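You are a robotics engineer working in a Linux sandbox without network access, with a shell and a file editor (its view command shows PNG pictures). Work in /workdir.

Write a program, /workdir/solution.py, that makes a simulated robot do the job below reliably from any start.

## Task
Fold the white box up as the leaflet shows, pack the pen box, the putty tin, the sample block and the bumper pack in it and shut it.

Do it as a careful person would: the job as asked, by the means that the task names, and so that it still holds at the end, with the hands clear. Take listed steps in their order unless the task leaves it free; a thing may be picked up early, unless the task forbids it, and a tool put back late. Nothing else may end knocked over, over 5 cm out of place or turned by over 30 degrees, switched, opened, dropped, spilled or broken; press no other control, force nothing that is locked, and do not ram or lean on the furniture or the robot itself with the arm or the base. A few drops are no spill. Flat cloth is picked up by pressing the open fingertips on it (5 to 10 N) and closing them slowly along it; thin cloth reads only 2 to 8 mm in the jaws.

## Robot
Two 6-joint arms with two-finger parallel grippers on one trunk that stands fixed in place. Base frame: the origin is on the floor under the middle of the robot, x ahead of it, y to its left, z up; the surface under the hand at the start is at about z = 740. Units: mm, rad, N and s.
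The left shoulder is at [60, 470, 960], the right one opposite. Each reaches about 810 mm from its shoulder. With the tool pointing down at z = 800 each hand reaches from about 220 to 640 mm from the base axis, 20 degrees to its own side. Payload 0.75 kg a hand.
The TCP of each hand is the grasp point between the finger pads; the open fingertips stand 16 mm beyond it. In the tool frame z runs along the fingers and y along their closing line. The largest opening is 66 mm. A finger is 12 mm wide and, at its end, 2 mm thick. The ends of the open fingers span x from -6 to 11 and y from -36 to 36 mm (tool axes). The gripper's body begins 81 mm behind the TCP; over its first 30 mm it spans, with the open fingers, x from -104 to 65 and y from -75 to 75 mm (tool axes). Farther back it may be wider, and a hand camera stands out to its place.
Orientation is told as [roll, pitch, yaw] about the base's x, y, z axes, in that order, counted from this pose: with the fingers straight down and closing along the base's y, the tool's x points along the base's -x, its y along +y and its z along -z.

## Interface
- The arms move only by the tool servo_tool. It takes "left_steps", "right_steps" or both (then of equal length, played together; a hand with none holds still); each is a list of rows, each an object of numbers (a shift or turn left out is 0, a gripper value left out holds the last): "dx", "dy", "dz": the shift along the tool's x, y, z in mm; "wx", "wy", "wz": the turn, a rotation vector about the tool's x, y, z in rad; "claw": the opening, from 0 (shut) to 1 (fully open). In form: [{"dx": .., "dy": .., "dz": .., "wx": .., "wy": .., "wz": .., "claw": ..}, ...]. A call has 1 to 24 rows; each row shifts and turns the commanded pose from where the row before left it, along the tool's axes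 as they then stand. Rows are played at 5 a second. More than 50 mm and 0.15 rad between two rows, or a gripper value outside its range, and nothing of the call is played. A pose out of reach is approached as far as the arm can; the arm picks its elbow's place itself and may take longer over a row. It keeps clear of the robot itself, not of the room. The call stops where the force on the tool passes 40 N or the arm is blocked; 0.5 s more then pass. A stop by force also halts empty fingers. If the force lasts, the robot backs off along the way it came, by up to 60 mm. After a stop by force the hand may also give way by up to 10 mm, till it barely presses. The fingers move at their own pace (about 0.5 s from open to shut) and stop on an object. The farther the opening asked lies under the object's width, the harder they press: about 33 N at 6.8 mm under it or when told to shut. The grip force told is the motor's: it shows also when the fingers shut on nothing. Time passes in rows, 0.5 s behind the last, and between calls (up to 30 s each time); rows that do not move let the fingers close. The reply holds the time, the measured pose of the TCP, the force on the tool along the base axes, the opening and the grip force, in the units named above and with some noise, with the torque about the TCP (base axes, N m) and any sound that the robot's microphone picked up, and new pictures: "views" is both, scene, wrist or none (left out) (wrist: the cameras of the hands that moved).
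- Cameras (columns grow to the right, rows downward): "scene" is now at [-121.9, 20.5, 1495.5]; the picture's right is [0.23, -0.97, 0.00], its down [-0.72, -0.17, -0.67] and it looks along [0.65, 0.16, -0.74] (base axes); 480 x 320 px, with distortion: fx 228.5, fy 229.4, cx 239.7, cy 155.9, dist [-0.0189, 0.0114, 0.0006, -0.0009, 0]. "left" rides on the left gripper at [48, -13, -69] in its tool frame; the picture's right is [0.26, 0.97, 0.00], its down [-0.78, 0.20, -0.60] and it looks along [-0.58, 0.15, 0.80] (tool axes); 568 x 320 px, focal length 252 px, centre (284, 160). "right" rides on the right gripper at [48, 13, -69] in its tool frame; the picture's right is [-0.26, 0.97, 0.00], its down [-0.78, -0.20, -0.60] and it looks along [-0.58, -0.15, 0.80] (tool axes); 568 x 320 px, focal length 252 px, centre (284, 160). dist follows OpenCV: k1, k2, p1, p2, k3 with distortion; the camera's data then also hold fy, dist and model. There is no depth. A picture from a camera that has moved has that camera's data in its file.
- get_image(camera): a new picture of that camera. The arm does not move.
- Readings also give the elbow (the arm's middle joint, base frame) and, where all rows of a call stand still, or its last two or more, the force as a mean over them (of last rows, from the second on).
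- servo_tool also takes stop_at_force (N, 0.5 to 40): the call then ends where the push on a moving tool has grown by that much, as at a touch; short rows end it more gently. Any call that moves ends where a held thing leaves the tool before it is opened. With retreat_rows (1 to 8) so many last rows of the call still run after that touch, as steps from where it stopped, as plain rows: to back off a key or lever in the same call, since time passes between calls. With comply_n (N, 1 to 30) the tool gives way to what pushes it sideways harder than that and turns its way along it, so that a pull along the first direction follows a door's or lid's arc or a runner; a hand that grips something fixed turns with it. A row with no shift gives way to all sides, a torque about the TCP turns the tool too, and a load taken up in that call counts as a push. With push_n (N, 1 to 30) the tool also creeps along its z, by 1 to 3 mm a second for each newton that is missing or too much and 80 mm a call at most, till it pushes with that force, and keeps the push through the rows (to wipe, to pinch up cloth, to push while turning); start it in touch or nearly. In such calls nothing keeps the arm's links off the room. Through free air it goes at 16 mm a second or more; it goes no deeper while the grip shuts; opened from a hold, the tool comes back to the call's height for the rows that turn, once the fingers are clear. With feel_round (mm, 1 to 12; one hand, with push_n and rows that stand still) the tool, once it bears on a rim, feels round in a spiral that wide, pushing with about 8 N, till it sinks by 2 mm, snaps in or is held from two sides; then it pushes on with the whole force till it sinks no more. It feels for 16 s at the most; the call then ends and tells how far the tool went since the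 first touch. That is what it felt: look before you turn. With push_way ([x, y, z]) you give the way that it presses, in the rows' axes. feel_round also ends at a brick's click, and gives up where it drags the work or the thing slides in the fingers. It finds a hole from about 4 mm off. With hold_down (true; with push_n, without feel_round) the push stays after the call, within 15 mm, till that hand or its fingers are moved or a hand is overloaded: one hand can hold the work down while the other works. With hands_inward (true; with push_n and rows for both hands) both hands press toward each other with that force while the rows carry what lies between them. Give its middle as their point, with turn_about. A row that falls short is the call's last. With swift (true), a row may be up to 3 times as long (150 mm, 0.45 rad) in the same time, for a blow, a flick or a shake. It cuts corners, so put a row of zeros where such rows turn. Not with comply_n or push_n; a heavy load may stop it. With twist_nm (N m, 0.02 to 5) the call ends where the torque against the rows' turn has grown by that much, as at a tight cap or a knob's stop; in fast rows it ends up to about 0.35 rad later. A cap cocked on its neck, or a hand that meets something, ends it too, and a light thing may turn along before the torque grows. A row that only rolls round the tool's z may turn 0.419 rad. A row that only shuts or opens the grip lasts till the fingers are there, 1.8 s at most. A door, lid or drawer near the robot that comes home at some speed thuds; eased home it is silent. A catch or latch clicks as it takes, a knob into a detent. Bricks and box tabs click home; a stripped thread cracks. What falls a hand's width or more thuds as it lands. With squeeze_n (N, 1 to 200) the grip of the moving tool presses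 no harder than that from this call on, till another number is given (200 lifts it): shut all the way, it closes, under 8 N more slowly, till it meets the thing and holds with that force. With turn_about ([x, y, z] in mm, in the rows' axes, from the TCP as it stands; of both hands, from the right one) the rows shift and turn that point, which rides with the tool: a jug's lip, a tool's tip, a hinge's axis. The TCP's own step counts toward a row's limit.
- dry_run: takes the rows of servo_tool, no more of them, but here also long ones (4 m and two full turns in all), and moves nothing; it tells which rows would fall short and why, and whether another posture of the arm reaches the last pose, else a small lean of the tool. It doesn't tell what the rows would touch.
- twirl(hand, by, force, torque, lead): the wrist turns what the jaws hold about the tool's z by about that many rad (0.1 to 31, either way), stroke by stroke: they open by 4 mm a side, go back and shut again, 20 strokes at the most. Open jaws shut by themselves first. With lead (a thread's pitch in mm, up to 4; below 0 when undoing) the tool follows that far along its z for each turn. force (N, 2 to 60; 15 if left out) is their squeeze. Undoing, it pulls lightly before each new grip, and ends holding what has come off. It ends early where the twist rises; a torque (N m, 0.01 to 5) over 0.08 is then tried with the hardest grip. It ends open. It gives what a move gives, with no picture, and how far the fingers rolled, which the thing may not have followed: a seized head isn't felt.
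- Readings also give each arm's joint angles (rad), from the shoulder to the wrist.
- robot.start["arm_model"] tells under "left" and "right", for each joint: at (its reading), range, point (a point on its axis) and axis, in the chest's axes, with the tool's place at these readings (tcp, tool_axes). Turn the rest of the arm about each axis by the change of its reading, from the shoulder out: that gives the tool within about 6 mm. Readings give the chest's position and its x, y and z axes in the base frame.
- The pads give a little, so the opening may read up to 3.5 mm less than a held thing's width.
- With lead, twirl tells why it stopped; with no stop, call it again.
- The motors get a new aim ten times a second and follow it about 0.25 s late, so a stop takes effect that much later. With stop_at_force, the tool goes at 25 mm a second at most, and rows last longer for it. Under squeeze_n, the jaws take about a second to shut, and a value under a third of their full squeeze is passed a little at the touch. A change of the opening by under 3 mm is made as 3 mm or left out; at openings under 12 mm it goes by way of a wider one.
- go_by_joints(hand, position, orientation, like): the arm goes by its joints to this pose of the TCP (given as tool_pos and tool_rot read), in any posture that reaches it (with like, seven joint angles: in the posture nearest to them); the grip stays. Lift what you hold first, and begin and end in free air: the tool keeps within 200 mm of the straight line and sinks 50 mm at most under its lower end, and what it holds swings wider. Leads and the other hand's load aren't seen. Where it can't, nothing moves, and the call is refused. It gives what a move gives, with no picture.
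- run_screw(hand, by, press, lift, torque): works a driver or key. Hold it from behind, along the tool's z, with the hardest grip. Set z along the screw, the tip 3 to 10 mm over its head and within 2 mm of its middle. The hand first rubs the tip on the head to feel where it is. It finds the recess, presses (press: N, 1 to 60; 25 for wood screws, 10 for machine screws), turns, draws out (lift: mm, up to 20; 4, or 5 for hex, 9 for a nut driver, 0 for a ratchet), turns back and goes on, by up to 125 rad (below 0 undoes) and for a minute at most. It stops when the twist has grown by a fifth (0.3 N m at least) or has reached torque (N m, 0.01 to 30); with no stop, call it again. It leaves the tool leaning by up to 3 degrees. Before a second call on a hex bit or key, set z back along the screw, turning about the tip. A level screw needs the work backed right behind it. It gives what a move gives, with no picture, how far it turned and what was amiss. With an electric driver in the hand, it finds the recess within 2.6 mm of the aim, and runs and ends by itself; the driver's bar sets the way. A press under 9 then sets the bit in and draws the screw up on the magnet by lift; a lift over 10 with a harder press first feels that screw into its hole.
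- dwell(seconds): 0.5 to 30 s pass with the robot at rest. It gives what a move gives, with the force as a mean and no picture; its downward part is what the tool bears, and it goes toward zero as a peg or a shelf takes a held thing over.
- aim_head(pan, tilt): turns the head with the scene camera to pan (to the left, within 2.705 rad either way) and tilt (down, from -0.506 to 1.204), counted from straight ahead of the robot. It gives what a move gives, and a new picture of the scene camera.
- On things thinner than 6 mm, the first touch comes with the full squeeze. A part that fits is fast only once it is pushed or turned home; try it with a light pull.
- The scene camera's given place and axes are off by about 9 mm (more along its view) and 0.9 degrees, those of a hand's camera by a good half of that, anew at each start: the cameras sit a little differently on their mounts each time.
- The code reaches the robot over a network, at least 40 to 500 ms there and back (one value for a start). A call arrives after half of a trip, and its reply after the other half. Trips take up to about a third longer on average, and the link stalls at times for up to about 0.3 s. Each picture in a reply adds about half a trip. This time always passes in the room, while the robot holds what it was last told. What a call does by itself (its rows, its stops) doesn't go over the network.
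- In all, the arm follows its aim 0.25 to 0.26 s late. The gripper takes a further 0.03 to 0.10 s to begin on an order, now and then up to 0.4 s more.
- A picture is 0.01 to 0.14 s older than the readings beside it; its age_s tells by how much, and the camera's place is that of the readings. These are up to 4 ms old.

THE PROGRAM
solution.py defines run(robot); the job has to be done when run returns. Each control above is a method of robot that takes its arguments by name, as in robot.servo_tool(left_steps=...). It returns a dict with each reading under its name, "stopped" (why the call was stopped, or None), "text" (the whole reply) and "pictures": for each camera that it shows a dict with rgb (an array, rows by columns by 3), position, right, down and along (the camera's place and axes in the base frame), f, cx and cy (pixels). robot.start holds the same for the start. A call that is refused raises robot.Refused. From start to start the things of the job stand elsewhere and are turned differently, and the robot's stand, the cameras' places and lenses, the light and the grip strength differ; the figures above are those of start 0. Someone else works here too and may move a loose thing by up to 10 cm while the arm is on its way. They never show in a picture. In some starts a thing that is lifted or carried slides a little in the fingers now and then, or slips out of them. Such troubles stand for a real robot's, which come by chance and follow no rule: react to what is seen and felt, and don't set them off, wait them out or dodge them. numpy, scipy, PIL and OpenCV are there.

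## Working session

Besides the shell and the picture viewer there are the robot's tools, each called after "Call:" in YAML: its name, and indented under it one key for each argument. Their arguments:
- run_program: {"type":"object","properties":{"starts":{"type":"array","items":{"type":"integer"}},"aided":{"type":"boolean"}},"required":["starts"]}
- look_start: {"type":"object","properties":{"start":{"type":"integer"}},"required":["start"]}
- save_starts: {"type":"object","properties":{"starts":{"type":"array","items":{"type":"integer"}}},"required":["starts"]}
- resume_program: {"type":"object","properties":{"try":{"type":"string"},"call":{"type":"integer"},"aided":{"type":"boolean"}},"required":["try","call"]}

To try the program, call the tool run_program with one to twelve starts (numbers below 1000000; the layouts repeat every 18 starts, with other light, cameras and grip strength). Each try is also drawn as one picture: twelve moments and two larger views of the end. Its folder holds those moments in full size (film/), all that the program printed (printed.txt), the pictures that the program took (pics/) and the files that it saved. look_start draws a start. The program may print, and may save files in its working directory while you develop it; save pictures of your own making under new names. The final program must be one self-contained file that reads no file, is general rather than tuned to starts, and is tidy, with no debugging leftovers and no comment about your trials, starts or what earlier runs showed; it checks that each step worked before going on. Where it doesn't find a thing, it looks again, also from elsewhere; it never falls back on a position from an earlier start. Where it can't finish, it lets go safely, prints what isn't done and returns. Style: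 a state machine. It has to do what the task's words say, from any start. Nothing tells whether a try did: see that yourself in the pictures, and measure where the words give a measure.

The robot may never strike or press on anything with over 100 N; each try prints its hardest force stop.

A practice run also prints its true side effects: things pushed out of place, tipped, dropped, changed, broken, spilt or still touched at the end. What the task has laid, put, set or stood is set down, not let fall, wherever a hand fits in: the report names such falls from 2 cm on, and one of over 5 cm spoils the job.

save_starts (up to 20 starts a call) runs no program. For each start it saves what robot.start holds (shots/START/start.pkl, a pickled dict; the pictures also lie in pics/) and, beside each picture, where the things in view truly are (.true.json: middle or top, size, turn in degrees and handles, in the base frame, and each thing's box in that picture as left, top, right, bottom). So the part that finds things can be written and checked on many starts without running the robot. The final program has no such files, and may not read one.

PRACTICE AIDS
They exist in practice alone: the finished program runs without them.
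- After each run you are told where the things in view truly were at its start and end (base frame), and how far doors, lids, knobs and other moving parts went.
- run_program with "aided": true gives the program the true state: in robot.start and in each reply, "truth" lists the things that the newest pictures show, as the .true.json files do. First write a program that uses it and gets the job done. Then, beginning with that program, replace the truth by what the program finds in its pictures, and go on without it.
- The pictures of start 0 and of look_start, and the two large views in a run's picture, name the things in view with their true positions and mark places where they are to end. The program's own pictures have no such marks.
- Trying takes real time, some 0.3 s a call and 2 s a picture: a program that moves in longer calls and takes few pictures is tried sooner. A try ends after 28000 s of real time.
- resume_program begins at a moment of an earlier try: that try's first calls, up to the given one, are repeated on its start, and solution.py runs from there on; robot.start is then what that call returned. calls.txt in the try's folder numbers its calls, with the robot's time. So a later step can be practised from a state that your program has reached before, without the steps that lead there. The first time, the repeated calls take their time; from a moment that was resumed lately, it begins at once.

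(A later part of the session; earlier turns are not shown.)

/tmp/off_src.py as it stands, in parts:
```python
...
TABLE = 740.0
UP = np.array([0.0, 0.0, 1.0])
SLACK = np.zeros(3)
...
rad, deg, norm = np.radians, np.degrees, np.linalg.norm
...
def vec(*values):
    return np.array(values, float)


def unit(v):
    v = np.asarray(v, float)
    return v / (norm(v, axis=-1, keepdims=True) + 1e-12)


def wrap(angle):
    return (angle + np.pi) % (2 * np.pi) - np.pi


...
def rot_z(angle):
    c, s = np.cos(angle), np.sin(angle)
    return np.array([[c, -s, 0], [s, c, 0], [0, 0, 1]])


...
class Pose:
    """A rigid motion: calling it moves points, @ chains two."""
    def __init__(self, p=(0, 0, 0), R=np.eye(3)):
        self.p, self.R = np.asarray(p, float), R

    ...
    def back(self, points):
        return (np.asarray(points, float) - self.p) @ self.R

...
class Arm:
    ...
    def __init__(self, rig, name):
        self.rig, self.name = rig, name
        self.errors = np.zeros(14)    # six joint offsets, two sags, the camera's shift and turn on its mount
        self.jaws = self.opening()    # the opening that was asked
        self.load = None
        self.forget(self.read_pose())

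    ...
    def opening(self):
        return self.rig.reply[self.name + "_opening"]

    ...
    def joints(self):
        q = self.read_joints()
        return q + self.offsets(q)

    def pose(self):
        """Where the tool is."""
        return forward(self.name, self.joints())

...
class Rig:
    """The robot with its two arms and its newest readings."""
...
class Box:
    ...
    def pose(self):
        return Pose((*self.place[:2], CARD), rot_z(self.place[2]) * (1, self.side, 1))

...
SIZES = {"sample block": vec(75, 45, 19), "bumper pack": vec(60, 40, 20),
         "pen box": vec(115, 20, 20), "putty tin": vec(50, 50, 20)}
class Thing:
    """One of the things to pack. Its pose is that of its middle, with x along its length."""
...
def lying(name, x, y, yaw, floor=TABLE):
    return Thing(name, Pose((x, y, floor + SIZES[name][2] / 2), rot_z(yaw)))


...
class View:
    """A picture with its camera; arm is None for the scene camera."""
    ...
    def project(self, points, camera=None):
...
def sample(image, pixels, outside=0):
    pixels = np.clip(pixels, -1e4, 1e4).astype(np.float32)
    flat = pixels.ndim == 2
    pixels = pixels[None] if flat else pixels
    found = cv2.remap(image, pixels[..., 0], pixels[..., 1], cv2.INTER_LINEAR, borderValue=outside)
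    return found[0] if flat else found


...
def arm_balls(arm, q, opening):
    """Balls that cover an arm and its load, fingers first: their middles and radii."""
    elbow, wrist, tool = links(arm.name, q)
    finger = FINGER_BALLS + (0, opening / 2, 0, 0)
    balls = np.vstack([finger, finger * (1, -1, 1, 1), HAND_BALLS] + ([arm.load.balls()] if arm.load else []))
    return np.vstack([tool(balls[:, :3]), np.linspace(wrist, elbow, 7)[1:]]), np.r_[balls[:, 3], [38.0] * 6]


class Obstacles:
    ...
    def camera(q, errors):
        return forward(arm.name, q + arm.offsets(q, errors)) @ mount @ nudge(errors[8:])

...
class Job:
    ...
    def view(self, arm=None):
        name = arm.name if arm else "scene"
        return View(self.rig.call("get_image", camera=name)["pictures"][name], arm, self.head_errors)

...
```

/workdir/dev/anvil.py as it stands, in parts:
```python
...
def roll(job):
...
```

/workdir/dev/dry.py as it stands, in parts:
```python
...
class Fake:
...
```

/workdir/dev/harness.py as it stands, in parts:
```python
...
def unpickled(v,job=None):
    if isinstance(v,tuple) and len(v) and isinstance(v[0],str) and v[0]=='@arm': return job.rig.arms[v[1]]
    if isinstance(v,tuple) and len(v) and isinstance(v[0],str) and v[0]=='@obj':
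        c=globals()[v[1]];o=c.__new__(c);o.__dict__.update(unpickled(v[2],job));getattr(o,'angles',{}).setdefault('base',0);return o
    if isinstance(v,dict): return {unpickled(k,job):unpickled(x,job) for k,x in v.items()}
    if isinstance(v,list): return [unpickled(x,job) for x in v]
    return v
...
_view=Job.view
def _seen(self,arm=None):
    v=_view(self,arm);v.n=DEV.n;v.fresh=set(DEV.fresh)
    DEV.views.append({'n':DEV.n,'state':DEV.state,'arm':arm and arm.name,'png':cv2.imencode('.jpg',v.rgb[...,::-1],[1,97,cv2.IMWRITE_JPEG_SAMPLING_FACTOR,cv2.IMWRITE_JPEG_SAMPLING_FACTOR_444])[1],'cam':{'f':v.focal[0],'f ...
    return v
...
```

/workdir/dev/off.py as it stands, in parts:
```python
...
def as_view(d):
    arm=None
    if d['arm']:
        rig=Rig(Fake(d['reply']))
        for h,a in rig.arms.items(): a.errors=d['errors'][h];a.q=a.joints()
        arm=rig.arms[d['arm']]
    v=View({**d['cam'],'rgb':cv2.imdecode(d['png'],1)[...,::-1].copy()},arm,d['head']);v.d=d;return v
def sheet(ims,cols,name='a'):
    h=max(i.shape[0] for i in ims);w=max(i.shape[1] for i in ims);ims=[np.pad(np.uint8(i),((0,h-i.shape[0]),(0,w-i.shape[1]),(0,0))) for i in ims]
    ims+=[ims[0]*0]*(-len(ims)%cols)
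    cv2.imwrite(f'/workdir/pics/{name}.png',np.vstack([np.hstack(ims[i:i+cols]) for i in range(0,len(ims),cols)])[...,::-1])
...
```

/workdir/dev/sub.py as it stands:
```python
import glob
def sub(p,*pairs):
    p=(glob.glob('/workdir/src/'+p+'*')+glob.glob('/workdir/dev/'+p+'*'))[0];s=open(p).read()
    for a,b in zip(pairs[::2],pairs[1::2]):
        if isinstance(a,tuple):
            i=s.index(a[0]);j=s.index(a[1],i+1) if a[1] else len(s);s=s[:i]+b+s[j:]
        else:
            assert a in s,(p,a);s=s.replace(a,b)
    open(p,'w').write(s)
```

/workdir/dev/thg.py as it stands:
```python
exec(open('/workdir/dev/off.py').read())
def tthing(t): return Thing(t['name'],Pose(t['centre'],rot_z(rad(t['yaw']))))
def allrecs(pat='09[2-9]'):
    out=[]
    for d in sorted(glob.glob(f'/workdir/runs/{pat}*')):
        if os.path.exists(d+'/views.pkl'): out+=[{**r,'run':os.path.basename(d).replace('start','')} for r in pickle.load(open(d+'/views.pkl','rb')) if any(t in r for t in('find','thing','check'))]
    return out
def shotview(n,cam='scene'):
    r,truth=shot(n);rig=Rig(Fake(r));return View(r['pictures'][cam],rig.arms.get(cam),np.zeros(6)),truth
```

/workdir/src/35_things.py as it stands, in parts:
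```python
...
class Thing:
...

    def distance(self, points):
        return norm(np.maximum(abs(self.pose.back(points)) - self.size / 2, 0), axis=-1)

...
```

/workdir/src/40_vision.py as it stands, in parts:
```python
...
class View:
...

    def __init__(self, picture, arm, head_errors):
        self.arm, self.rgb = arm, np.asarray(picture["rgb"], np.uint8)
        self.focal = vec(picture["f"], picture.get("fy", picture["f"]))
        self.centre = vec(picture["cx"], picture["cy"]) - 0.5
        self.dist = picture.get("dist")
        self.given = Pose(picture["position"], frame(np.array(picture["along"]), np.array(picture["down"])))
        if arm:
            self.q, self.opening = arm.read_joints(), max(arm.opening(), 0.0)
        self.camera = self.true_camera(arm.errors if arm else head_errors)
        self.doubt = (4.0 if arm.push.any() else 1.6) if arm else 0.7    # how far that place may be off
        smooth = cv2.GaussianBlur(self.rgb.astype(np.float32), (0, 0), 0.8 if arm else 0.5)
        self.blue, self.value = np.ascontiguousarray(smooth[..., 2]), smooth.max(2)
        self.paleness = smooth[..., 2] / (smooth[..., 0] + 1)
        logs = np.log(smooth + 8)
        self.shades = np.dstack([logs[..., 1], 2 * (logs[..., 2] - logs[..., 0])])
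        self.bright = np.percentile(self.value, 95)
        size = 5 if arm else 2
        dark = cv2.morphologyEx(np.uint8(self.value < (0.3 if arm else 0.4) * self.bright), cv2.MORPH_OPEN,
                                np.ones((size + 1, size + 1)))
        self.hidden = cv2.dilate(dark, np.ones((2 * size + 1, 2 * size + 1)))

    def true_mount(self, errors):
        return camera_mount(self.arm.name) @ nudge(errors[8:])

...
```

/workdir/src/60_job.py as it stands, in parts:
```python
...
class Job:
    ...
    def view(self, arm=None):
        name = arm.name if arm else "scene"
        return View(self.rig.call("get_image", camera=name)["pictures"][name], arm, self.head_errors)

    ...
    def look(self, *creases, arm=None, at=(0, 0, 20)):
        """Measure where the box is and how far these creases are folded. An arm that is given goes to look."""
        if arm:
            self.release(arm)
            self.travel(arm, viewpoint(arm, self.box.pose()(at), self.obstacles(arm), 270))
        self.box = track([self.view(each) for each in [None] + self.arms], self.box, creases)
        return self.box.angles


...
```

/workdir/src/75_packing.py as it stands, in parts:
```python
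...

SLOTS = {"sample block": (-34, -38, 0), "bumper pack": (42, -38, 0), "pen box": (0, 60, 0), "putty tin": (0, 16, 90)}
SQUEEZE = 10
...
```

View /workdir/pics/a.png

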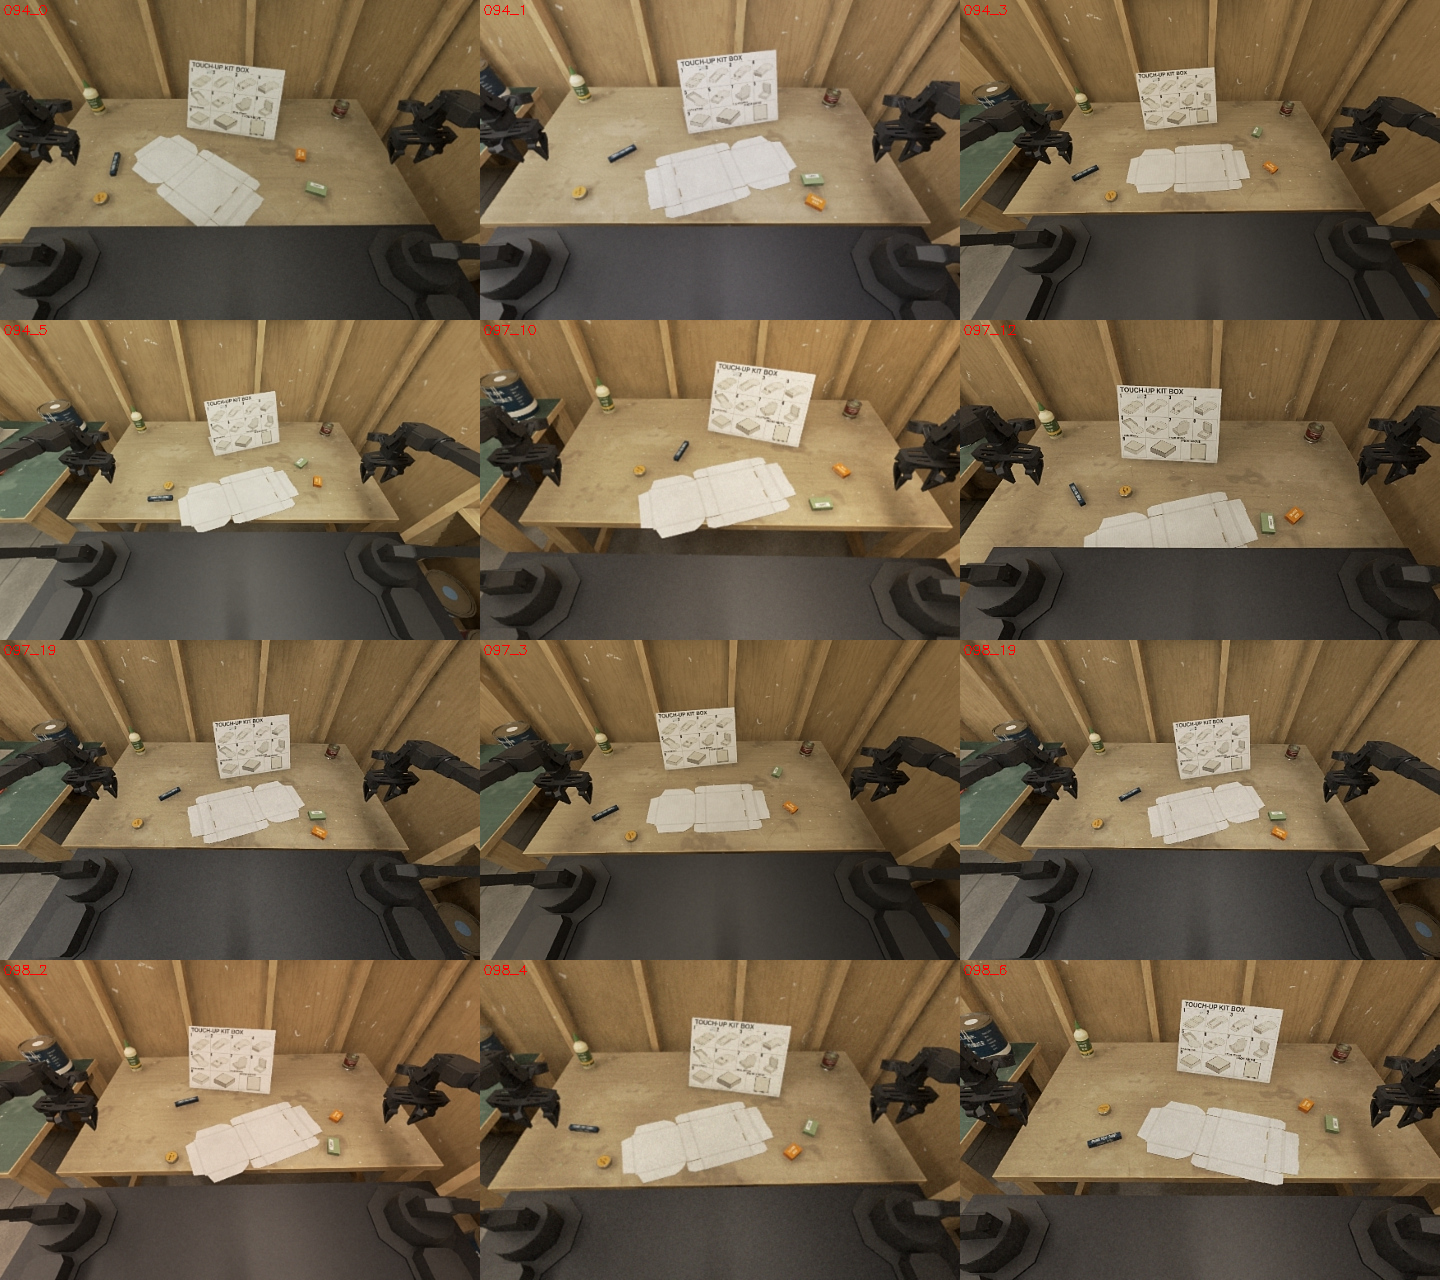

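```bash
cd /workdir; cat > src/44_finding.py <<'E'


# ---------------------------------------------------------------- finding the things and the leaflet

def ramp(value, low, high):
    return np.clip((value - low) / (high - low), 0, 1)


TINTS = {    # how much a colour is that of each thing, from its red, blue and light as against the table's wood
    "sample block": lambda red, blue, light: ramp(red + 0.45 * blue, -0.025, -0.09) * ramp(blue, 0.3, 0.2),
    "bumper pack": lambda red, blue, light: ramp(red, 0.07, 0.16) * ramp(red + 0.36 * blue, -0.01, 0.03),
    "putty tin": lambda red, blue, light: ramp(blue, -0.1, -0.3) * ramp(red + 0.45 * blue, 0.03, -0.01),
    "pen box": lambda red, blue, light: ramp(blue, 0.05, 0.18) * ramp(light + 3 * red, -0.55, -0.95),
    "paper": lambda red, blue, light: ramp(blue, 0.04, 0.14) * ramp(light, -0.3, -0.1),
}


def tint(view, name):
    logs = np.log(view.smooth + 8)
    colours = np.dstack([logs[..., 0] - logs[..., 1], logs[..., 2] - logs[..., 1], logs[..., 1]])
    wooden = (abs(colours - (0.14, -0.3, 5.0)) < (0.11, 0.11, 0.35)).all(2)
    wood = np.median(colours[wooden], 0) if wooden.any() else (0.14, -0.3, 5.0)
    return np.float32(TINTS[name](*np.moveaxis(colours - wood, 2, 0)))


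def laid_at(places, points):
    """Points of a thing, for each of many places (x, y, yaw) of it."""
    x, y, yaw = places.T[..., None]
    u, v, z = np.moveaxis(points, -1, 0)
    return np.stack([x + u * np.cos(yaw) - v * np.sin(yaw), y + u * np.sin(yaw) + v * np.cos(yaw), z + 0 * x], -1)


def climb(score, places):
    """Keep the best of some places and scatter new ones round them, ever more finely. Returns the best."""
    chance = np.random.default_rng(0)
    for scatter in (6, 4, 3, 2, 1.2, 0.7, 0.4):
        scores = np.hstack([score(some, scatter) for some in np.array_split(places, len(places) // 4000 + 1)])
        best = places[np.argsort(-scores)[:15]]
        places = np.vstack([best, *(best + scatter * chance.normal(size=(30, *best.shape)) * (0.7, 0.7, 0.02))])
    return best[0]


def find_leaflet(view):
    """The middle of the standing leaflet's foot, with x pointing behind it; or None."""
    paper = tint(view, "paper")
    foot = np.array([(0, y, TABLE) for y in np.linspace(-170, 170, 18)])
    inside, outside = np.vstack([foot + 7 * UP, foot + (25, 0, 200)]), foot * (1, 1.1, 1) - (7, 0, 0)

    def score(places, _):
        white, wood = (sample(paper, view.project(laid_at(places, points))).mean(1) for points in (inside, outside))
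        return white - wood / 2

    places = itertools.product(range(520, 900, 10), range(-300, 301, 30), rad(range(-24, 25, 4)))
    place = climb(score, np.array(list(places)))
    return Pose((*place[:2], TABLE), rot_z(place[2])) if score(place[None], 0)[0] > 0.5 else None


def find_thing(view, name, floor, near=None):
    """A thing in a picture, by how its colour ends all round its outline; or None.

    If it is said to be near a place, only a part of the outline has to be in sight."""
    colour, model = tint(view, name), lying(name, 0, 0, 0, floor)
    corners = model.rim() * (0.93, 0.93, 1) if model.round else model.rim()
    sides = list(zip(corners, np.roll(corners, -1, 0)))
    pieces = [np.linspace(a, b, 2 * int(norm(b - a) / 9) + 3)[1::2] for a, b in sides]
    rim = np.vstack(pieces)
    outward = np.repeat([np.cross(unit(b - a), UP) for a, b in sides], [len(piece) for piece in pieces], 0)

    def contrast(places, margin):
        points = laid_at(places, rim)
        normals, rays = laid_at(places * (0, 0, 1), outward), view.camera.p - points
        if not model.round:
            points[(normals * rays).sum(2) > 0, 2] = floor
        normals *= np.maximum(margin, 1.3 * norm(rays, axis=2, keepdims=True) / view.focal[0])
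        inner, outer = view.project(points - normals), view.project(points + normals)
        shown = sample(view.open, inner) * sample(view.open, outer)
        return (shown * (sample(colour, inner) - sample(colour, outer))).mean(1), shown.mean(1)

    def score(places, margin):
        strayed = norm((places - near.place()) * (1, 1, 30), axis=1) if near else 0
        return contrast(places, margin)[0] - strayed / 300

    if near:
        places = near.place()[None]
    else:
        grid = np.array(list(itertools.product(range(170, 830, 6), range(-700, 701, 6), [floor + 15])), float)
        spots = grid[sample(cv2.dilate(colour, np.ones((5, 5))) * view.open, view.project(grid)) > 0.5]
        places = np.vstack([spots * (1, 1, 0) + (0, 0, rad(yaw)) for yaw in range(0, 1 if model.round else 180, 15)])
    if not len(places):
        return None
    place = climb(score, places)
    (strength,), (shown,) = contrast(place[None], 1.5)
    DBG.append((strength / max(shown, .01), shown))
    return lying(name, *place, floor) if shown > (0.3 if near else 0.7) and strength > THR * shown else None
DBG=[];THR=0.0
E
cd dev; python3 - <<'E'
from sub import sub
sub('35_','''    def distance(self''','''    def place(self):
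        return vec(*self.pose.p[:2], np.arctan2(self.pose.R[1, 0], self.pose.R[0, 0]))

    def distance(self''')
sub('40_','def __init__(self, picture, arm, head_errors):','def __init__(self, picture, arm, head_errors, arms):',
'''        smooth = cv2.GaussianBlur(''','''        self.open = self.past([arm_balls(each, each.joints(), each.opening()) for each in arms])
        self.smooth = smooth = cv2.GaussianBlur(''',
'''    def true_mount(''','''    def past(self, bodies):
        """Which pixels look past the robot's own arms."""
        rows, columns = self.rgb.shape[:2]
        pixels = np.dstack(np.meshgrid(np.arange(1.5, columns, 4), np.arange(1.5, rows, 4)))
        rays = unit(np.dstack([(pixels - self.centre) / self.focal, np.ones(pixels.shape[:2])]))
        middles, radii = map(np.concatenate, zip(*bodies))
        middles = self.camera.back(middles)
        tangents = (middles ** 2).sum(1) - radii ** 2
        met = rays @ middles[tangents > 0].T > np.sqrt(tangents[tangents > 0])
        return cv2.resize(np.float32(~met.any(2)), (columns, rows))

    def true_mount(''')
sub('60_','arm, self.head_errors)','arm, self.head_errors, self.arms)','self.box, creases)','self.box, creases)[1]')
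sub('off',('    arm=None\n','def sheet'),'''    rig=Rig(Fake(d['reply']))
    for h,a in rig.arms.items(): a.errors=d['errors'][h];a.q=a.joints()
    arm=rig.arms.get(d['arm'])
    if arm: arm.push=d.get('push',SLACK)
    v=View({**d['cam'],'rgb':cv2.imdecode(d['png'],1)[...,::-1].copy()},arm,d['head'],list(rig.arms.values()));v.d=d;return v
''')
sub('thg','np.zeros(6))','np.zeros(6),list(rig.arms.values()))')
E
cat >> /workdir/dev/thg.py <<'E'
def draw(v,things,k=2):
    im=cv2.resize(np.uint8(v.rgb*(0.6+0.4*v.open[...,None])),None,fx=k,fy=k,interpolation=cv2.INTER_CUBIC)
    for t in things:
        if t: cv2.polylines(im,[np.int32(((v.project(t.rim())+.5)*k-.5)*16)],True,(255,0,0),1,cv2.LINE_AA,4)
    return im
def err(t,T):
    if t is None: return vec(99,99,99)
    e=t.place()-T.place();return np.r_[(np.r_[e[:2],0]@T.pose.R)[:2],0 if t.round else deg(wrap(2*e[2])/2)]
E
cat > /tmp/th3.py <<'E'
exec(open('/workdir/dev/thg.py').read())
import multiprocessing as mp
R=allrecs()
def f(i):
    r=R[i];v=as_view(r);out=[];kind=[k for k in('find','thing','check') if k in r][0]
    if kind=='find' and r['state']=='clear_table' and i%2: return []
    for n in (SIZES if kind=='find' else [r[kind]]):
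        if n not in r['fresh']: continue
        T=tthing(r['truth'][n]);inbox=T.pose.p[2]>751.5;DBG.clear();t0=time.time()
        t=find_thing(v,n,TABLE+3*inbox,T if kind=='check' else None);out.append((kind+'B'*int(inbox),n,r['run'],r['n'],np.r_[err(t,T),DBG[0] if DBG else (0,0),time.time()-t0]))
    return out
with mp.Pool(2) as p: O=sum(p.map(f,range(len(R))),[])
np.set_printoptions(precision=2)
for k in sorted({o[:2] for o in O}):
    a=np.array([o[4] for o in O if o[:2]==k]);ok=norm(a[:,:2],axis=1)<(35 if k[0]=='find' else 12)
    print(k,len(a),'rms',np.sqrt((a[ok,:3]**2).mean(0)),'str min/med',a[ok,3].min().round(2),np.median(a[ok,3]).round(2),'shown',a[ok,4].min().round(2),'t',a[:,5].mean().round(2))
    for o in O:
        if o[:2]==k and norm(o[4][:2])>=(35 if k[0]=='find' else 12): print('     BAD',o[2:])
E
OMP_NUM_THREADS=1 python3 /tmp/th3.py
```

```text
('check', 'bumper pack') 12 rms [2.61 3.3  0.71] str min/med 0.83 0.97 shown 0.71 t 0.02
('check', 'pen box') 9 rms [4.36 2.78 0.42] str min/med 0.75 0.98 shown 0.54 t 0.03
('check', 'putty tin') 9 rms [2.42 3.36 0.  ] str min/med 0.35 0.47 shown 0.79 t 0.02
('check', 'sample block') 11 rms [3.63 4.13 0.38] str min/med 0.99 1.0 shown 0.33 t 0.03
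('find', 'bumper pack') 37 rms [7.44 7.63 2.35] str min/med 0.6 0.9 shown 1.0 t 0.12
('find', 'pen box') 37 rms [7.45 6.58 3.09] str min/med 0.47 0.58 shown 1.0 t 0.38
     BAD ('092_1', 5, array([ 15.86, -45.34,  -1.23,   0.66,   1.  ,   0.42]))
     BAD ('092_3', 5, array([175.26, 152.95, -35.25,   0.52,   1.  ,   0.39]))
     BAD ('092_3', 44, array([185.81, 153.61, -34.17,   0.52,   1.  ,   0.31]))
     BAD ('094_0', 5, array([15.46, 31.79,  0.9 ,  0.52,  1.  ,  0.35]))
     BAD ('094_0', 72, array([-264.82,  156.97,   82.92,    0.51,    1.  ,    0.38]))
     BAD ('094_1', 5, array([ 15.86, -45.34,  -1.23,   0.66,   1.  ,   0.44]))
     BAD ('094_3', 5, array([-817.44,  856.89,  -36.37,    0.55,    1.  ,    0.43]))
     BAD ('094_3', 44, array([-792.03,  858.52,  -36.09,    0.53,    1.  ,    0.33]))
     BAD ('097_10', 5, array([ 584.06, -233.  ,  -72.41,    0.49,    1.  ,    0.48]))
     BAD ('097_3', 5, array([-817.43,  856.96,  -36.69,    0.54,    1.  ,    0.38]))
     BAD ('097_3', 44, array([-791.15,  858.14,  -36.34,    0.52,    1.  ,    0.32]))
     BAD ('097_3', 82, array([186.88, 153.62, -36.23,   0.51,   1.  ,   0.31]))
     BAD ('098_2', 5, array([-627.42,  706.74,  -19.43,    0.45,    1.  ,    0.37]))
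     BAD ('098_4', 63, array([ -44.62, -285.52,    8.24,    0.43,    1.  ,    0.33]))
('find', 'putty tin') 37 rms [8.39 7.4  0.  ] str min/med 0.45 0.86 shown 1.0 t 0.05
     BAD ('092_1', 5, array([-26.8 , -38.76,   0.  ,   0.62,   1.  ,   0.05]))
     BAD ('092_5', 5, array([-165.5 ,  735.19,    0.  ,    0.77,    1.  ,    0.05]))
     BAD ('092_5', 68, array([-160.84,  741.91,    0.  ,    0.66,    1.  ,    0.05]))
     BAD ('094_1', 5, array([-26.8 , -38.76,   0.  ,   0.62,   1.  ,   0.05]))
     BAD ('094_5', 5, array([-166.1 ,  733.53,    0.  ,    0.77,    1.  ,    0.05]))
     BAD ('094_5', 68, array([-162.52,  741.09,    0.  ,    0.66,    1.  ,    0.05]))
('find', 'sample block') 37 rms [8.67 6.76 2.21] str min/med 0.63 0.79 shown 1.0 t 0.14
('thing', 'bumper pack') 12 rms [2.95 3.03 0.61] str min/med 0.85 0.97 shown 1.0 t 0.05
('thing', 'pen box') 10 rms [4.94 3.93 0.37] str min/med 0.47 0.7 shown 1.0 t 0.06
('thing', 'putty tin') 9 rms [2.28 2.94 0.  ] str min/med 0.36 0.47 shown 1.0 t 0.04
     BAD ('097_3', 507, array([-9.88, -7.38,  0.  ,  0.04,  1.  ,  0.04]))
('thing', 'sample block') 11 rms [3.65 4.62 0.63] str min/med 0.67 0.94 shown 0.71 t 0.06
('thingB', 'bumper pack') 3 rms [4.03 1.63 0.75] str min/med 0.79 0.98 shown 1.0 t 0.04
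('thingB', 'pen box') 3 rms [4.08 2.87 0.16] str min/med 0.48 0.53 shown 1.0 t 0.06
     BAD ('097_3', 504, array([99.  , 99.  , 99.  ,  0.41,  0.48,  0.05]))
('thingB', 'putty tin') 3 rms [3.06 2.37 0.  ] str min/med 0.44 0.47 shown 1.0 t 0.04
('thingB', 'sample block') 3 rms [4.31 1.48 0.26] str min/med 0.8 0.87 shown 1.0 t 0.05
```

```bash
cd /workdir; cat > /tmp/th4.py <<'E'
exec(open('/workdir/dev/thg.py').read())
R=allrecs();np.set_printoptions(precision=2);ims=[];seen=set()
TINTS['raw']=lambda *a: np.dstack(a)
for r in R:
    kind=[k for k in('find','thing','check') if k in r][0]
    for n in ('pen box','putty tin','bumper pack'):
        key=(r['run'].split('_')[1],kind,n,r['state']=='pack' and kind!='find' and r['n'])
        if key in seen or (kind!='find' and r[kind]!=n) or (kind=='find' and r['state']!='clear_table') or kind=='check': continue
        seen.add(key);v=as_view(r);T=tthing(r['truth'][n]);t=find_thing(v,n,TABLE,T) or T
        g=np.random.default_rng(0).uniform(-.3,.3,(300,3))*t.size;g[:,2]=10 if t.round else 3
        c=sample(tint(v,'raw'),v.project(t.pose(g)));o=np.argsort(c[:,2] if n=='pen box' else c[:,1])
        ims.append((n,kind,'%s %s %s'%(r['run'],np.median(c[o[:100]],0),np.median(c,0))))
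for i in sorted(ims): print(i[0][:3],*i[1:])
ims=[]
for run,n,name in (('092_3',44,'pen box'),('094_3',44,'pen box'),('092_5',68,'putty tin'),('097_3',507,'putty tin')):
    v=as_view([r for r in R if (r['run'],r['n'])==(run,n)][0]);ims+=[draw(v,[find_thing(v,name,TABLE)],1),np.dstack([255*tint(v,name)]*3)]
sheet(ims,2)
E
OMP_NUM_THREADS=1 python3 /tmp/th4.py
```

```text
bum find 092_1 [ 0.17 -0.51  0.04] [ 0.1  -0.25  0.15]
bum find 092_3 [ 0.23 -0.49  0.01] [ 0.18 -0.35  0.09]
bum find 092_5 [ 0.17 -0.47  0.07] [ 0.11 -0.32  0.16]
bum find 094_0 [ 0.28 -0.56 -0.07] [ 0.17 -0.28  0.1 ]
bum find 097_10 [ 0.21 -0.43  0.02] [ 0.15 -0.31  0.13]
bum find 097_12 [ 0.27 -0.61 -0.07] [ 0.19 -0.37  0.08]
bum find 097_19 [ 0.23 -0.53  0.1 ] [ 0.16 -0.32  0.2 ]
bum find 098_2 [ 0.25 -0.57 -0.07] [ 0.17 -0.35  0.05]
bum find 098_4 [ 0.24 -0.56 -0.02] [ 0.16 -0.32  0.1 ]
bum find 098_6 [ 0.27 -0.65 -0.09] [ 0.16 -0.42  0.04]
bum thing 092_1 [ 0.2  -0.52  0.07] [ 0.08 -0.06  0.22]
bum thing 092_3 [ 0.33 -0.7  -0.04] [ 0.13 -0.03  0.17]
bum thing 097_12 [ 0.38 -0.82 -0.06] [ 0.15 -0.03  0.2 ]
bum thing 097_12 [ 0.41 -0.7  -0.33] [ 0.18 -0.07 -0.08]
bum thing 097_19 [ 0.31 -0.56  0.02] [ 0.15 -0.05  0.21]
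bum thing 097_3 [ 0.38 -0.83 -0.1 ] [ 0.23 -0.2   0.07]
bum thing 097_3 [ 0.41 -0.71 -0.35] [ 0.17 -0.06 -0.1 ]
bum thing 098_4 [ 0.3  -0.82 -0.04] [ 0.27 -0.56 -0.01]
bum thing 098_6 [ 0.33 -0.54 -0.22] [ 0.15 -0.03 -0.04]
bum thing 098_6 [ 0.37 -0.9  -0.2 ] [ 0.16 -0.1   0.03]
pen find 092_1 [-0.25  0.38 -0.45] [-0.23  0.36 -0.14]
pen find 092_3 [-0.19  0.28 -0.3 ] [-0.16  0.27 -0.16]
pen find 092_5 [-0.22  0.34 -0.18] [-0.19  0.34  0.02]
pen find 094_0 [-0.2   0.28 -0.23] [-0.17  0.27 -0.1 ]
pen find 097_10 [-0.15  0.27 -0.26] [-0.15  0.27 -0.15]
pen find 097_12 [-0.19  0.27 -0.23] [-0.19  0.28 -0.03]
pen find 097_19 [-0.25  0.38 -0.55] [-0.24  0.35 -0.21]
pen find 098_2 [-0.09  0.18 -1.23] [-0.1   0.18 -1.16]
pen find 098_4 [-0.17  0.27 -0.24] [-0.16  0.26 -0.13]
pen find 098_6 [-0.2   0.31 -0.33] [-0.18  0.29 -0.04]
pen thing 092_1 [-0.2   0.33 -0.5 ] [-0.13  0.25 -0.03]
pen thing 092_5 [-0.26  0.39 -0.68] [-0.15  0.29 -0.26]
pen thing 097_10 [-0.28  0.37 -0.75] [-0.23  0.34 -0.21]
pen thing 097_12 [-0.24  0.34 -0.76] [-0.15  0.24 -0.11]
pen thing 097_12 [-0.26  0.33 -0.61] [-0.17  0.27 -0.11]
pen thing 097_12 [-0.31  0.4  -0.81] [-0.19  0.29 -0.36]
pen thing 097_3 [-0.14  0.24  0.13] [-0.14  0.26  0.41]
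pen thing 097_3 [-0.26  0.34 -1.24] [-0.25  0.34 -0.77]
pen thing 098_2 [-0.25  0.38 -0.68] [-0.16  0.28 -0.15]
pen thing 098_6 [-0.13  0.29 -0.2 ] [-0.13  0.27  0.11]
pen thing 098_6 [-0.21  0.32 -0.52] [-0.15  0.26 -0.  ]
pen thing 098_6 [-0.24  0.38 -0.75] [-0.17  0.29 -0.33]
put find 092_1 [ 0.04 -0.39  0.12] [ 0.03 -0.33  0.16]
put find 092_3 [ 0.16 -0.59 -0.03] [ 0.13 -0.45  0.07]
put find 092_5 [ 0.06 -0.43  0.13] [ 0.04 -0.34  0.15]
put find 094_0 [ 0.14 -0.55 -0.01] [ 0.12 -0.47  0.06]
put find 097_10 [ 0.13 -0.53 -0.04] [ 0.1  -0.45  0.02]
put find 097_12 [ 0.18 -0.65 -0.13] [ 0.12 -0.42  0.07]
put find 097_19 [ 0.12 -0.51  0.1 ] [ 0.09 -0.38  0.19]
put find 098_2 [ 0.12 -0.58 -0.03] [ 0.09 -0.43  0.07]
put find 098_4 [ 0.13 -0.53  0.  ] [ 0.1  -0.47  0.09]
put find 098_6 [ 0.14 -0.57 -0.04] [ 0.12 -0.46  0.03]
put thing 092_5 [ 0.11 -0.51  0.02] [ 0.09 -0.49  0.07]
put thing 097_12 [ 0.14 -0.54  0.09] [ 0.14 -0.5   0.09]
put thing 097_12 [ 0.19 -0.54  0.01] [ 0.19 -0.51  0.01]
put thing 097_12 [ 0.2  -0.56 -0.04] [ 0.2  -0.53 -0.04]
put thing 097_3 [ 0.06 -0.09  0.11] [ 0.01 -0.    0.2 ]
put thing 097_3 [ 0.19 -0.54 -0.01] [ 0.19 -0.52 -0.02]
put thing 098_2 [ 0.12 -0.54 -0.02] [ 0.11 -0.52  0.03]
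put thing 098_4 [ 0.11 -0.5   0.08] [ 0.1  -0.45  0.08]
put thing 098_6 [ 0.15 -0.54 -0.03] [ 0.15 -0.52 -0.03]
put thing 098_6 [ 0.15 -0.57 -0.11] [ 0.13 -0.54  0.01]
put thing 098_6 [ 0.16 -0.46 -0.07] [ 0.14 -0.39 -0.05]
```

View /workdir/pics/a.png

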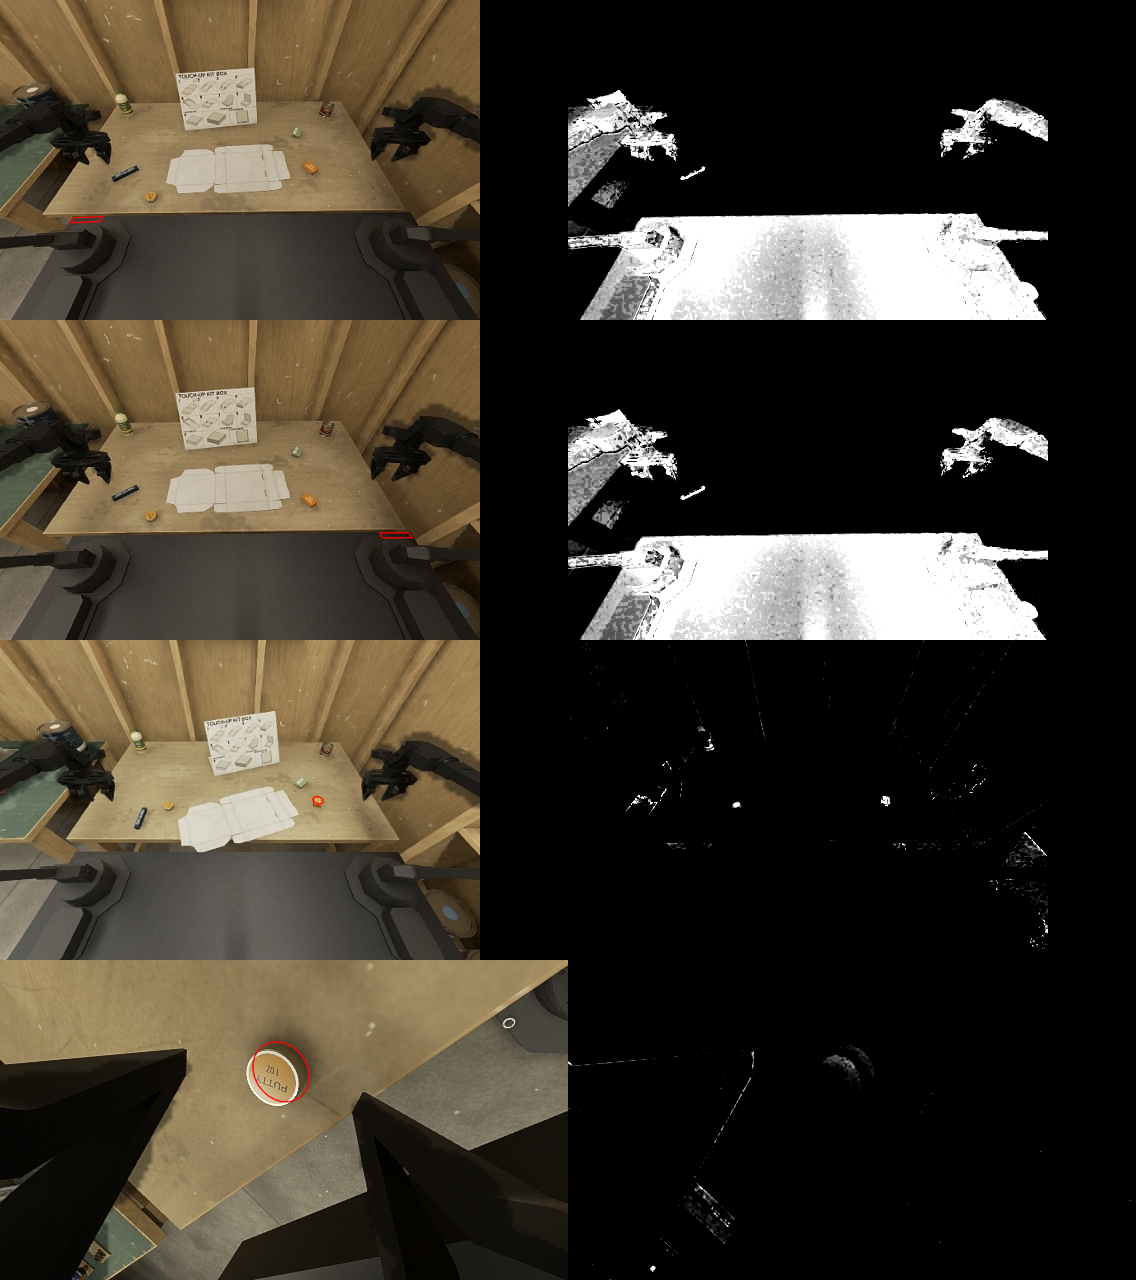

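```bash
cd /workdir/dev; python3 - <<'E'
from sub import sub
sub('44_','ramp(light + 3 * red, -0.55, -0.95)','ramp(light + 3 * red, -0.3, -0.65)',
('    wooden = ','    return np.float32(TINTS'),'''    table = sample(colours, view.project(TABLE_TOP))
    wood = np.median(np.vstack([WOOD, table[(abs(table - WOOD) < (0.13, 0.12, 0.45)).all(1)]]), 0)
''',
'def ramp(','''TABLE_TOP = np.array(list(itertools.product(range(170, 830, 6), range(-700, 701, 6), [TABLE])))
WOOD = vec(0.13, -0.3, 5.05)    # about its log red to green, log blue to green and log green


def ramp(''',
('        grid = np.array','        places = np.vstack([spots'),'''        coloured = cv2.dilate(colour, np.ones((5, 5))) * view.open
        spots = TABLE_TOP[sample(coloured, view.project(TABLE_TOP + 17 * UP)) > 0.5]
''','(0.93, 0.93, 1)','(0.85, 0.85, 1)','- sample(colour, outer))','- 1.6 * sample(colour, outer))')
E
cat >> /workdir/dev/thg.py <<'E'
@functools.cache
def gauge(run):
    s=pickle.load(open(glob.glob('/workdir/runs/'+run.replace('_','_start'))[0]+'/snaps.pkl','rb'));return unpickled(list(s.values())[0]['gauge'])
def gthing(r,n): T=tthing(r['truth'][n]);return Thing(n,gauge(r['run'])@T.pose)
E
sed -i "s/T=tthing(r\['truth'\]\[n\])/T=gthing(r,n)/; s/kind+'B'\*int(inbox)/kind+'B'*int(inbox)+'S'*(r['state']=='survey')/; s/35 if k\[0\]=='find' else 12/70 if k[0]=='findS' else 12/g" /tmp/th3.py
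OMP_NUM_THREADS=1 python3 /tmp/th3.py; OMP_NUM_THREADS=1 python3 /tmp/th4.py | grep find | grep -v pen | cut -c1-34 | paste - - - -
```

```text
('check', 'bumper pack') 12 rms [1.48 2.49 0.62] str min/med 0.76 0.96 shown 0.71 t 0.02
('check', 'pen box') 9 rms [2.08 2.77 0.31] str min/med 0.83 0.99 shown 0.56 t 0.02
('check', 'putty tin') 9 rms [2.42 2.67 0.  ] str min/med 0.42 0.96 shown 0.88 t 0.02
('check', 'sample block') 11 rms [2.41 2.32 0.64] str min/med 0.98 0.99 shown 0.33 t 0.02
('find', 'bumper pack') 22 rms [2.58 2.72 2.52] str min/med 0.7 0.92 shown 1.0 t 0.12
('find', 'pen box') 22 rms [3.82 2.57 3.  ] str min/med 0.5 0.6 shown 1.0 t 0.34
('find', 'putty tin') 22 rms [2.86 2.94 0.  ] str min/med 0.74 0.85 shown 1.0 t 0.04
('find', 'sample block') 22 rms [3.48 1.76 1.88] str min/med 0.66 0.78 shown 1.0 t 0.11
('findS', 'bumper pack') 15 rms [12.68 13.59  2.3 ] str min/med 0.62 0.9 shown 1.0 t 0.13
('findS', 'pen box') 15 rms [12.75 22.59  2.34] str min/med 0.47 0.62 shown 1.0 t 0.39
('findS', 'putty tin') 15 rms [12.95 19.12  0.  ] str min/med 0.75 0.86 shown 1.0 t 0.04
('findS', 'sample block') 15 rms [13.83 13.97  2.46] str min/med 0.56 0.71 shown 1.0 t 0.11
('thing', 'bumper pack') 12 rms [1.6  2.06 0.82] str min/med 0.74 0.97 shown 1.0 t 0.03
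('thing', 'pen box') 10 rms [3.25 3.19 0.34] str min/med 0.56 0.78 shown 1.0 t 0.04
('thing', 'putty tin') 9 rms [2.39 3.07 0.  ] str min/med 0.26 0.97 shown 1.0 t 0.02
     BAD ('097_3', 507, array([ -3.24, -12.32,   0.  ,   0.04,   1.  ,   0.02]))
('thing', 'sample block') 11 rms [2.35 2.86 0.57] str min/med 0.48 0.92 shown 0.72 t 0.04
('thingB', 'bumper pack') 3 rms [0.74 2.04 0.98] str min/med 0.79 0.98 shown 1.0 t 0.03
('thingB', 'pen box') 3 rms [1.1  2.79 1.41] str min/med 0.27 0.28 shown 1.0 t 0.06
     BAD ('097_3', 504, array([-20.68,   0.22,   0.36,   0.28,   1.  ,   0.05]))
('thingB', 'putty tin') 3 rms [2.22 0.75 0.  ] str min/med 0.96 0.97 shown 1.0 t 0.02
('thingB', 'sample block') 3 rms [0.59 2.11 0.56] str min/med 0.8 0.84 shown 1.0 t 0.03
bum find 092_1 [ 0.23 -0.61 -0.09]	bum find 092_3 [ 0.23 -0.49  0.01]	bum find 092_5 [ 0.23 -0.55 -0.05]	bum find 094_0 [ 0.28 -0.56 -0.07]
bum find 097_10 [ 0.21 -0.45 -0.01	bum find 097_12 [ 0.27 -0.61 -0.06	bum find 097_19 [ 0.26 -0.6  -0.02	bum find 098_2 [ 0.26 -0.58 -0.09]
bum find 098_4 [ 0.25 -0.57 -0.03]	bum find 098_6 [ 0.28 -0.66 -0.12]	put find 092_1 [ 0.1  -0.47 -0.01]	put find 092_3 [ 0.16 -0.59 -0.01]
put find 092_5 [ 0.11 -0.5   0.02]	put find 094_0 [ 0.15 -0.55 -0.01]	put find 097_10 [ 0.14 -0.54 -0.07	put find 097_12 [ 0.17 -0.66 -0.1 
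put find 097_19 [ 0.16 -0.57 -0.03	put find 098_2 [ 0.12 -0.56 -0.05]	put find 098_4 [ 0.13 -0.53 -0.01]	put find 098_6 [ 0.15 -0.57 -0.08]
```

```bash
cd /workdir; cat > /tmp/th5.py <<'E'
exec(open('/workdir/dev/thg.py').read())
R=allrecs();ims=[]
TINTS['raw']=lambda *a: np.dstack(a)
for r in R:
    if r.get('thing')=='pen box' and r['truth']['pen box']['centre'][2]>751.5:
        v=as_view(r);c=tint(v,'raw');g=lambda x:np.dstack([255*x]*3)
        ims+=[i[:240,150:430] for i in (draw(v,[find_thing(v,'pen box',TABLE+3)],1),g(tint(v,'pen box')),g(ramp(c[...,0],0,-.3)),g(ramp(c[...,1],0,.5)),g(ramp(c[...,2],0,-1.2)))]
sheet(ims,5)
E
OMP_NUM_THREADS=1 python3 /tmp/th5.py
```

```text
(no output)
```

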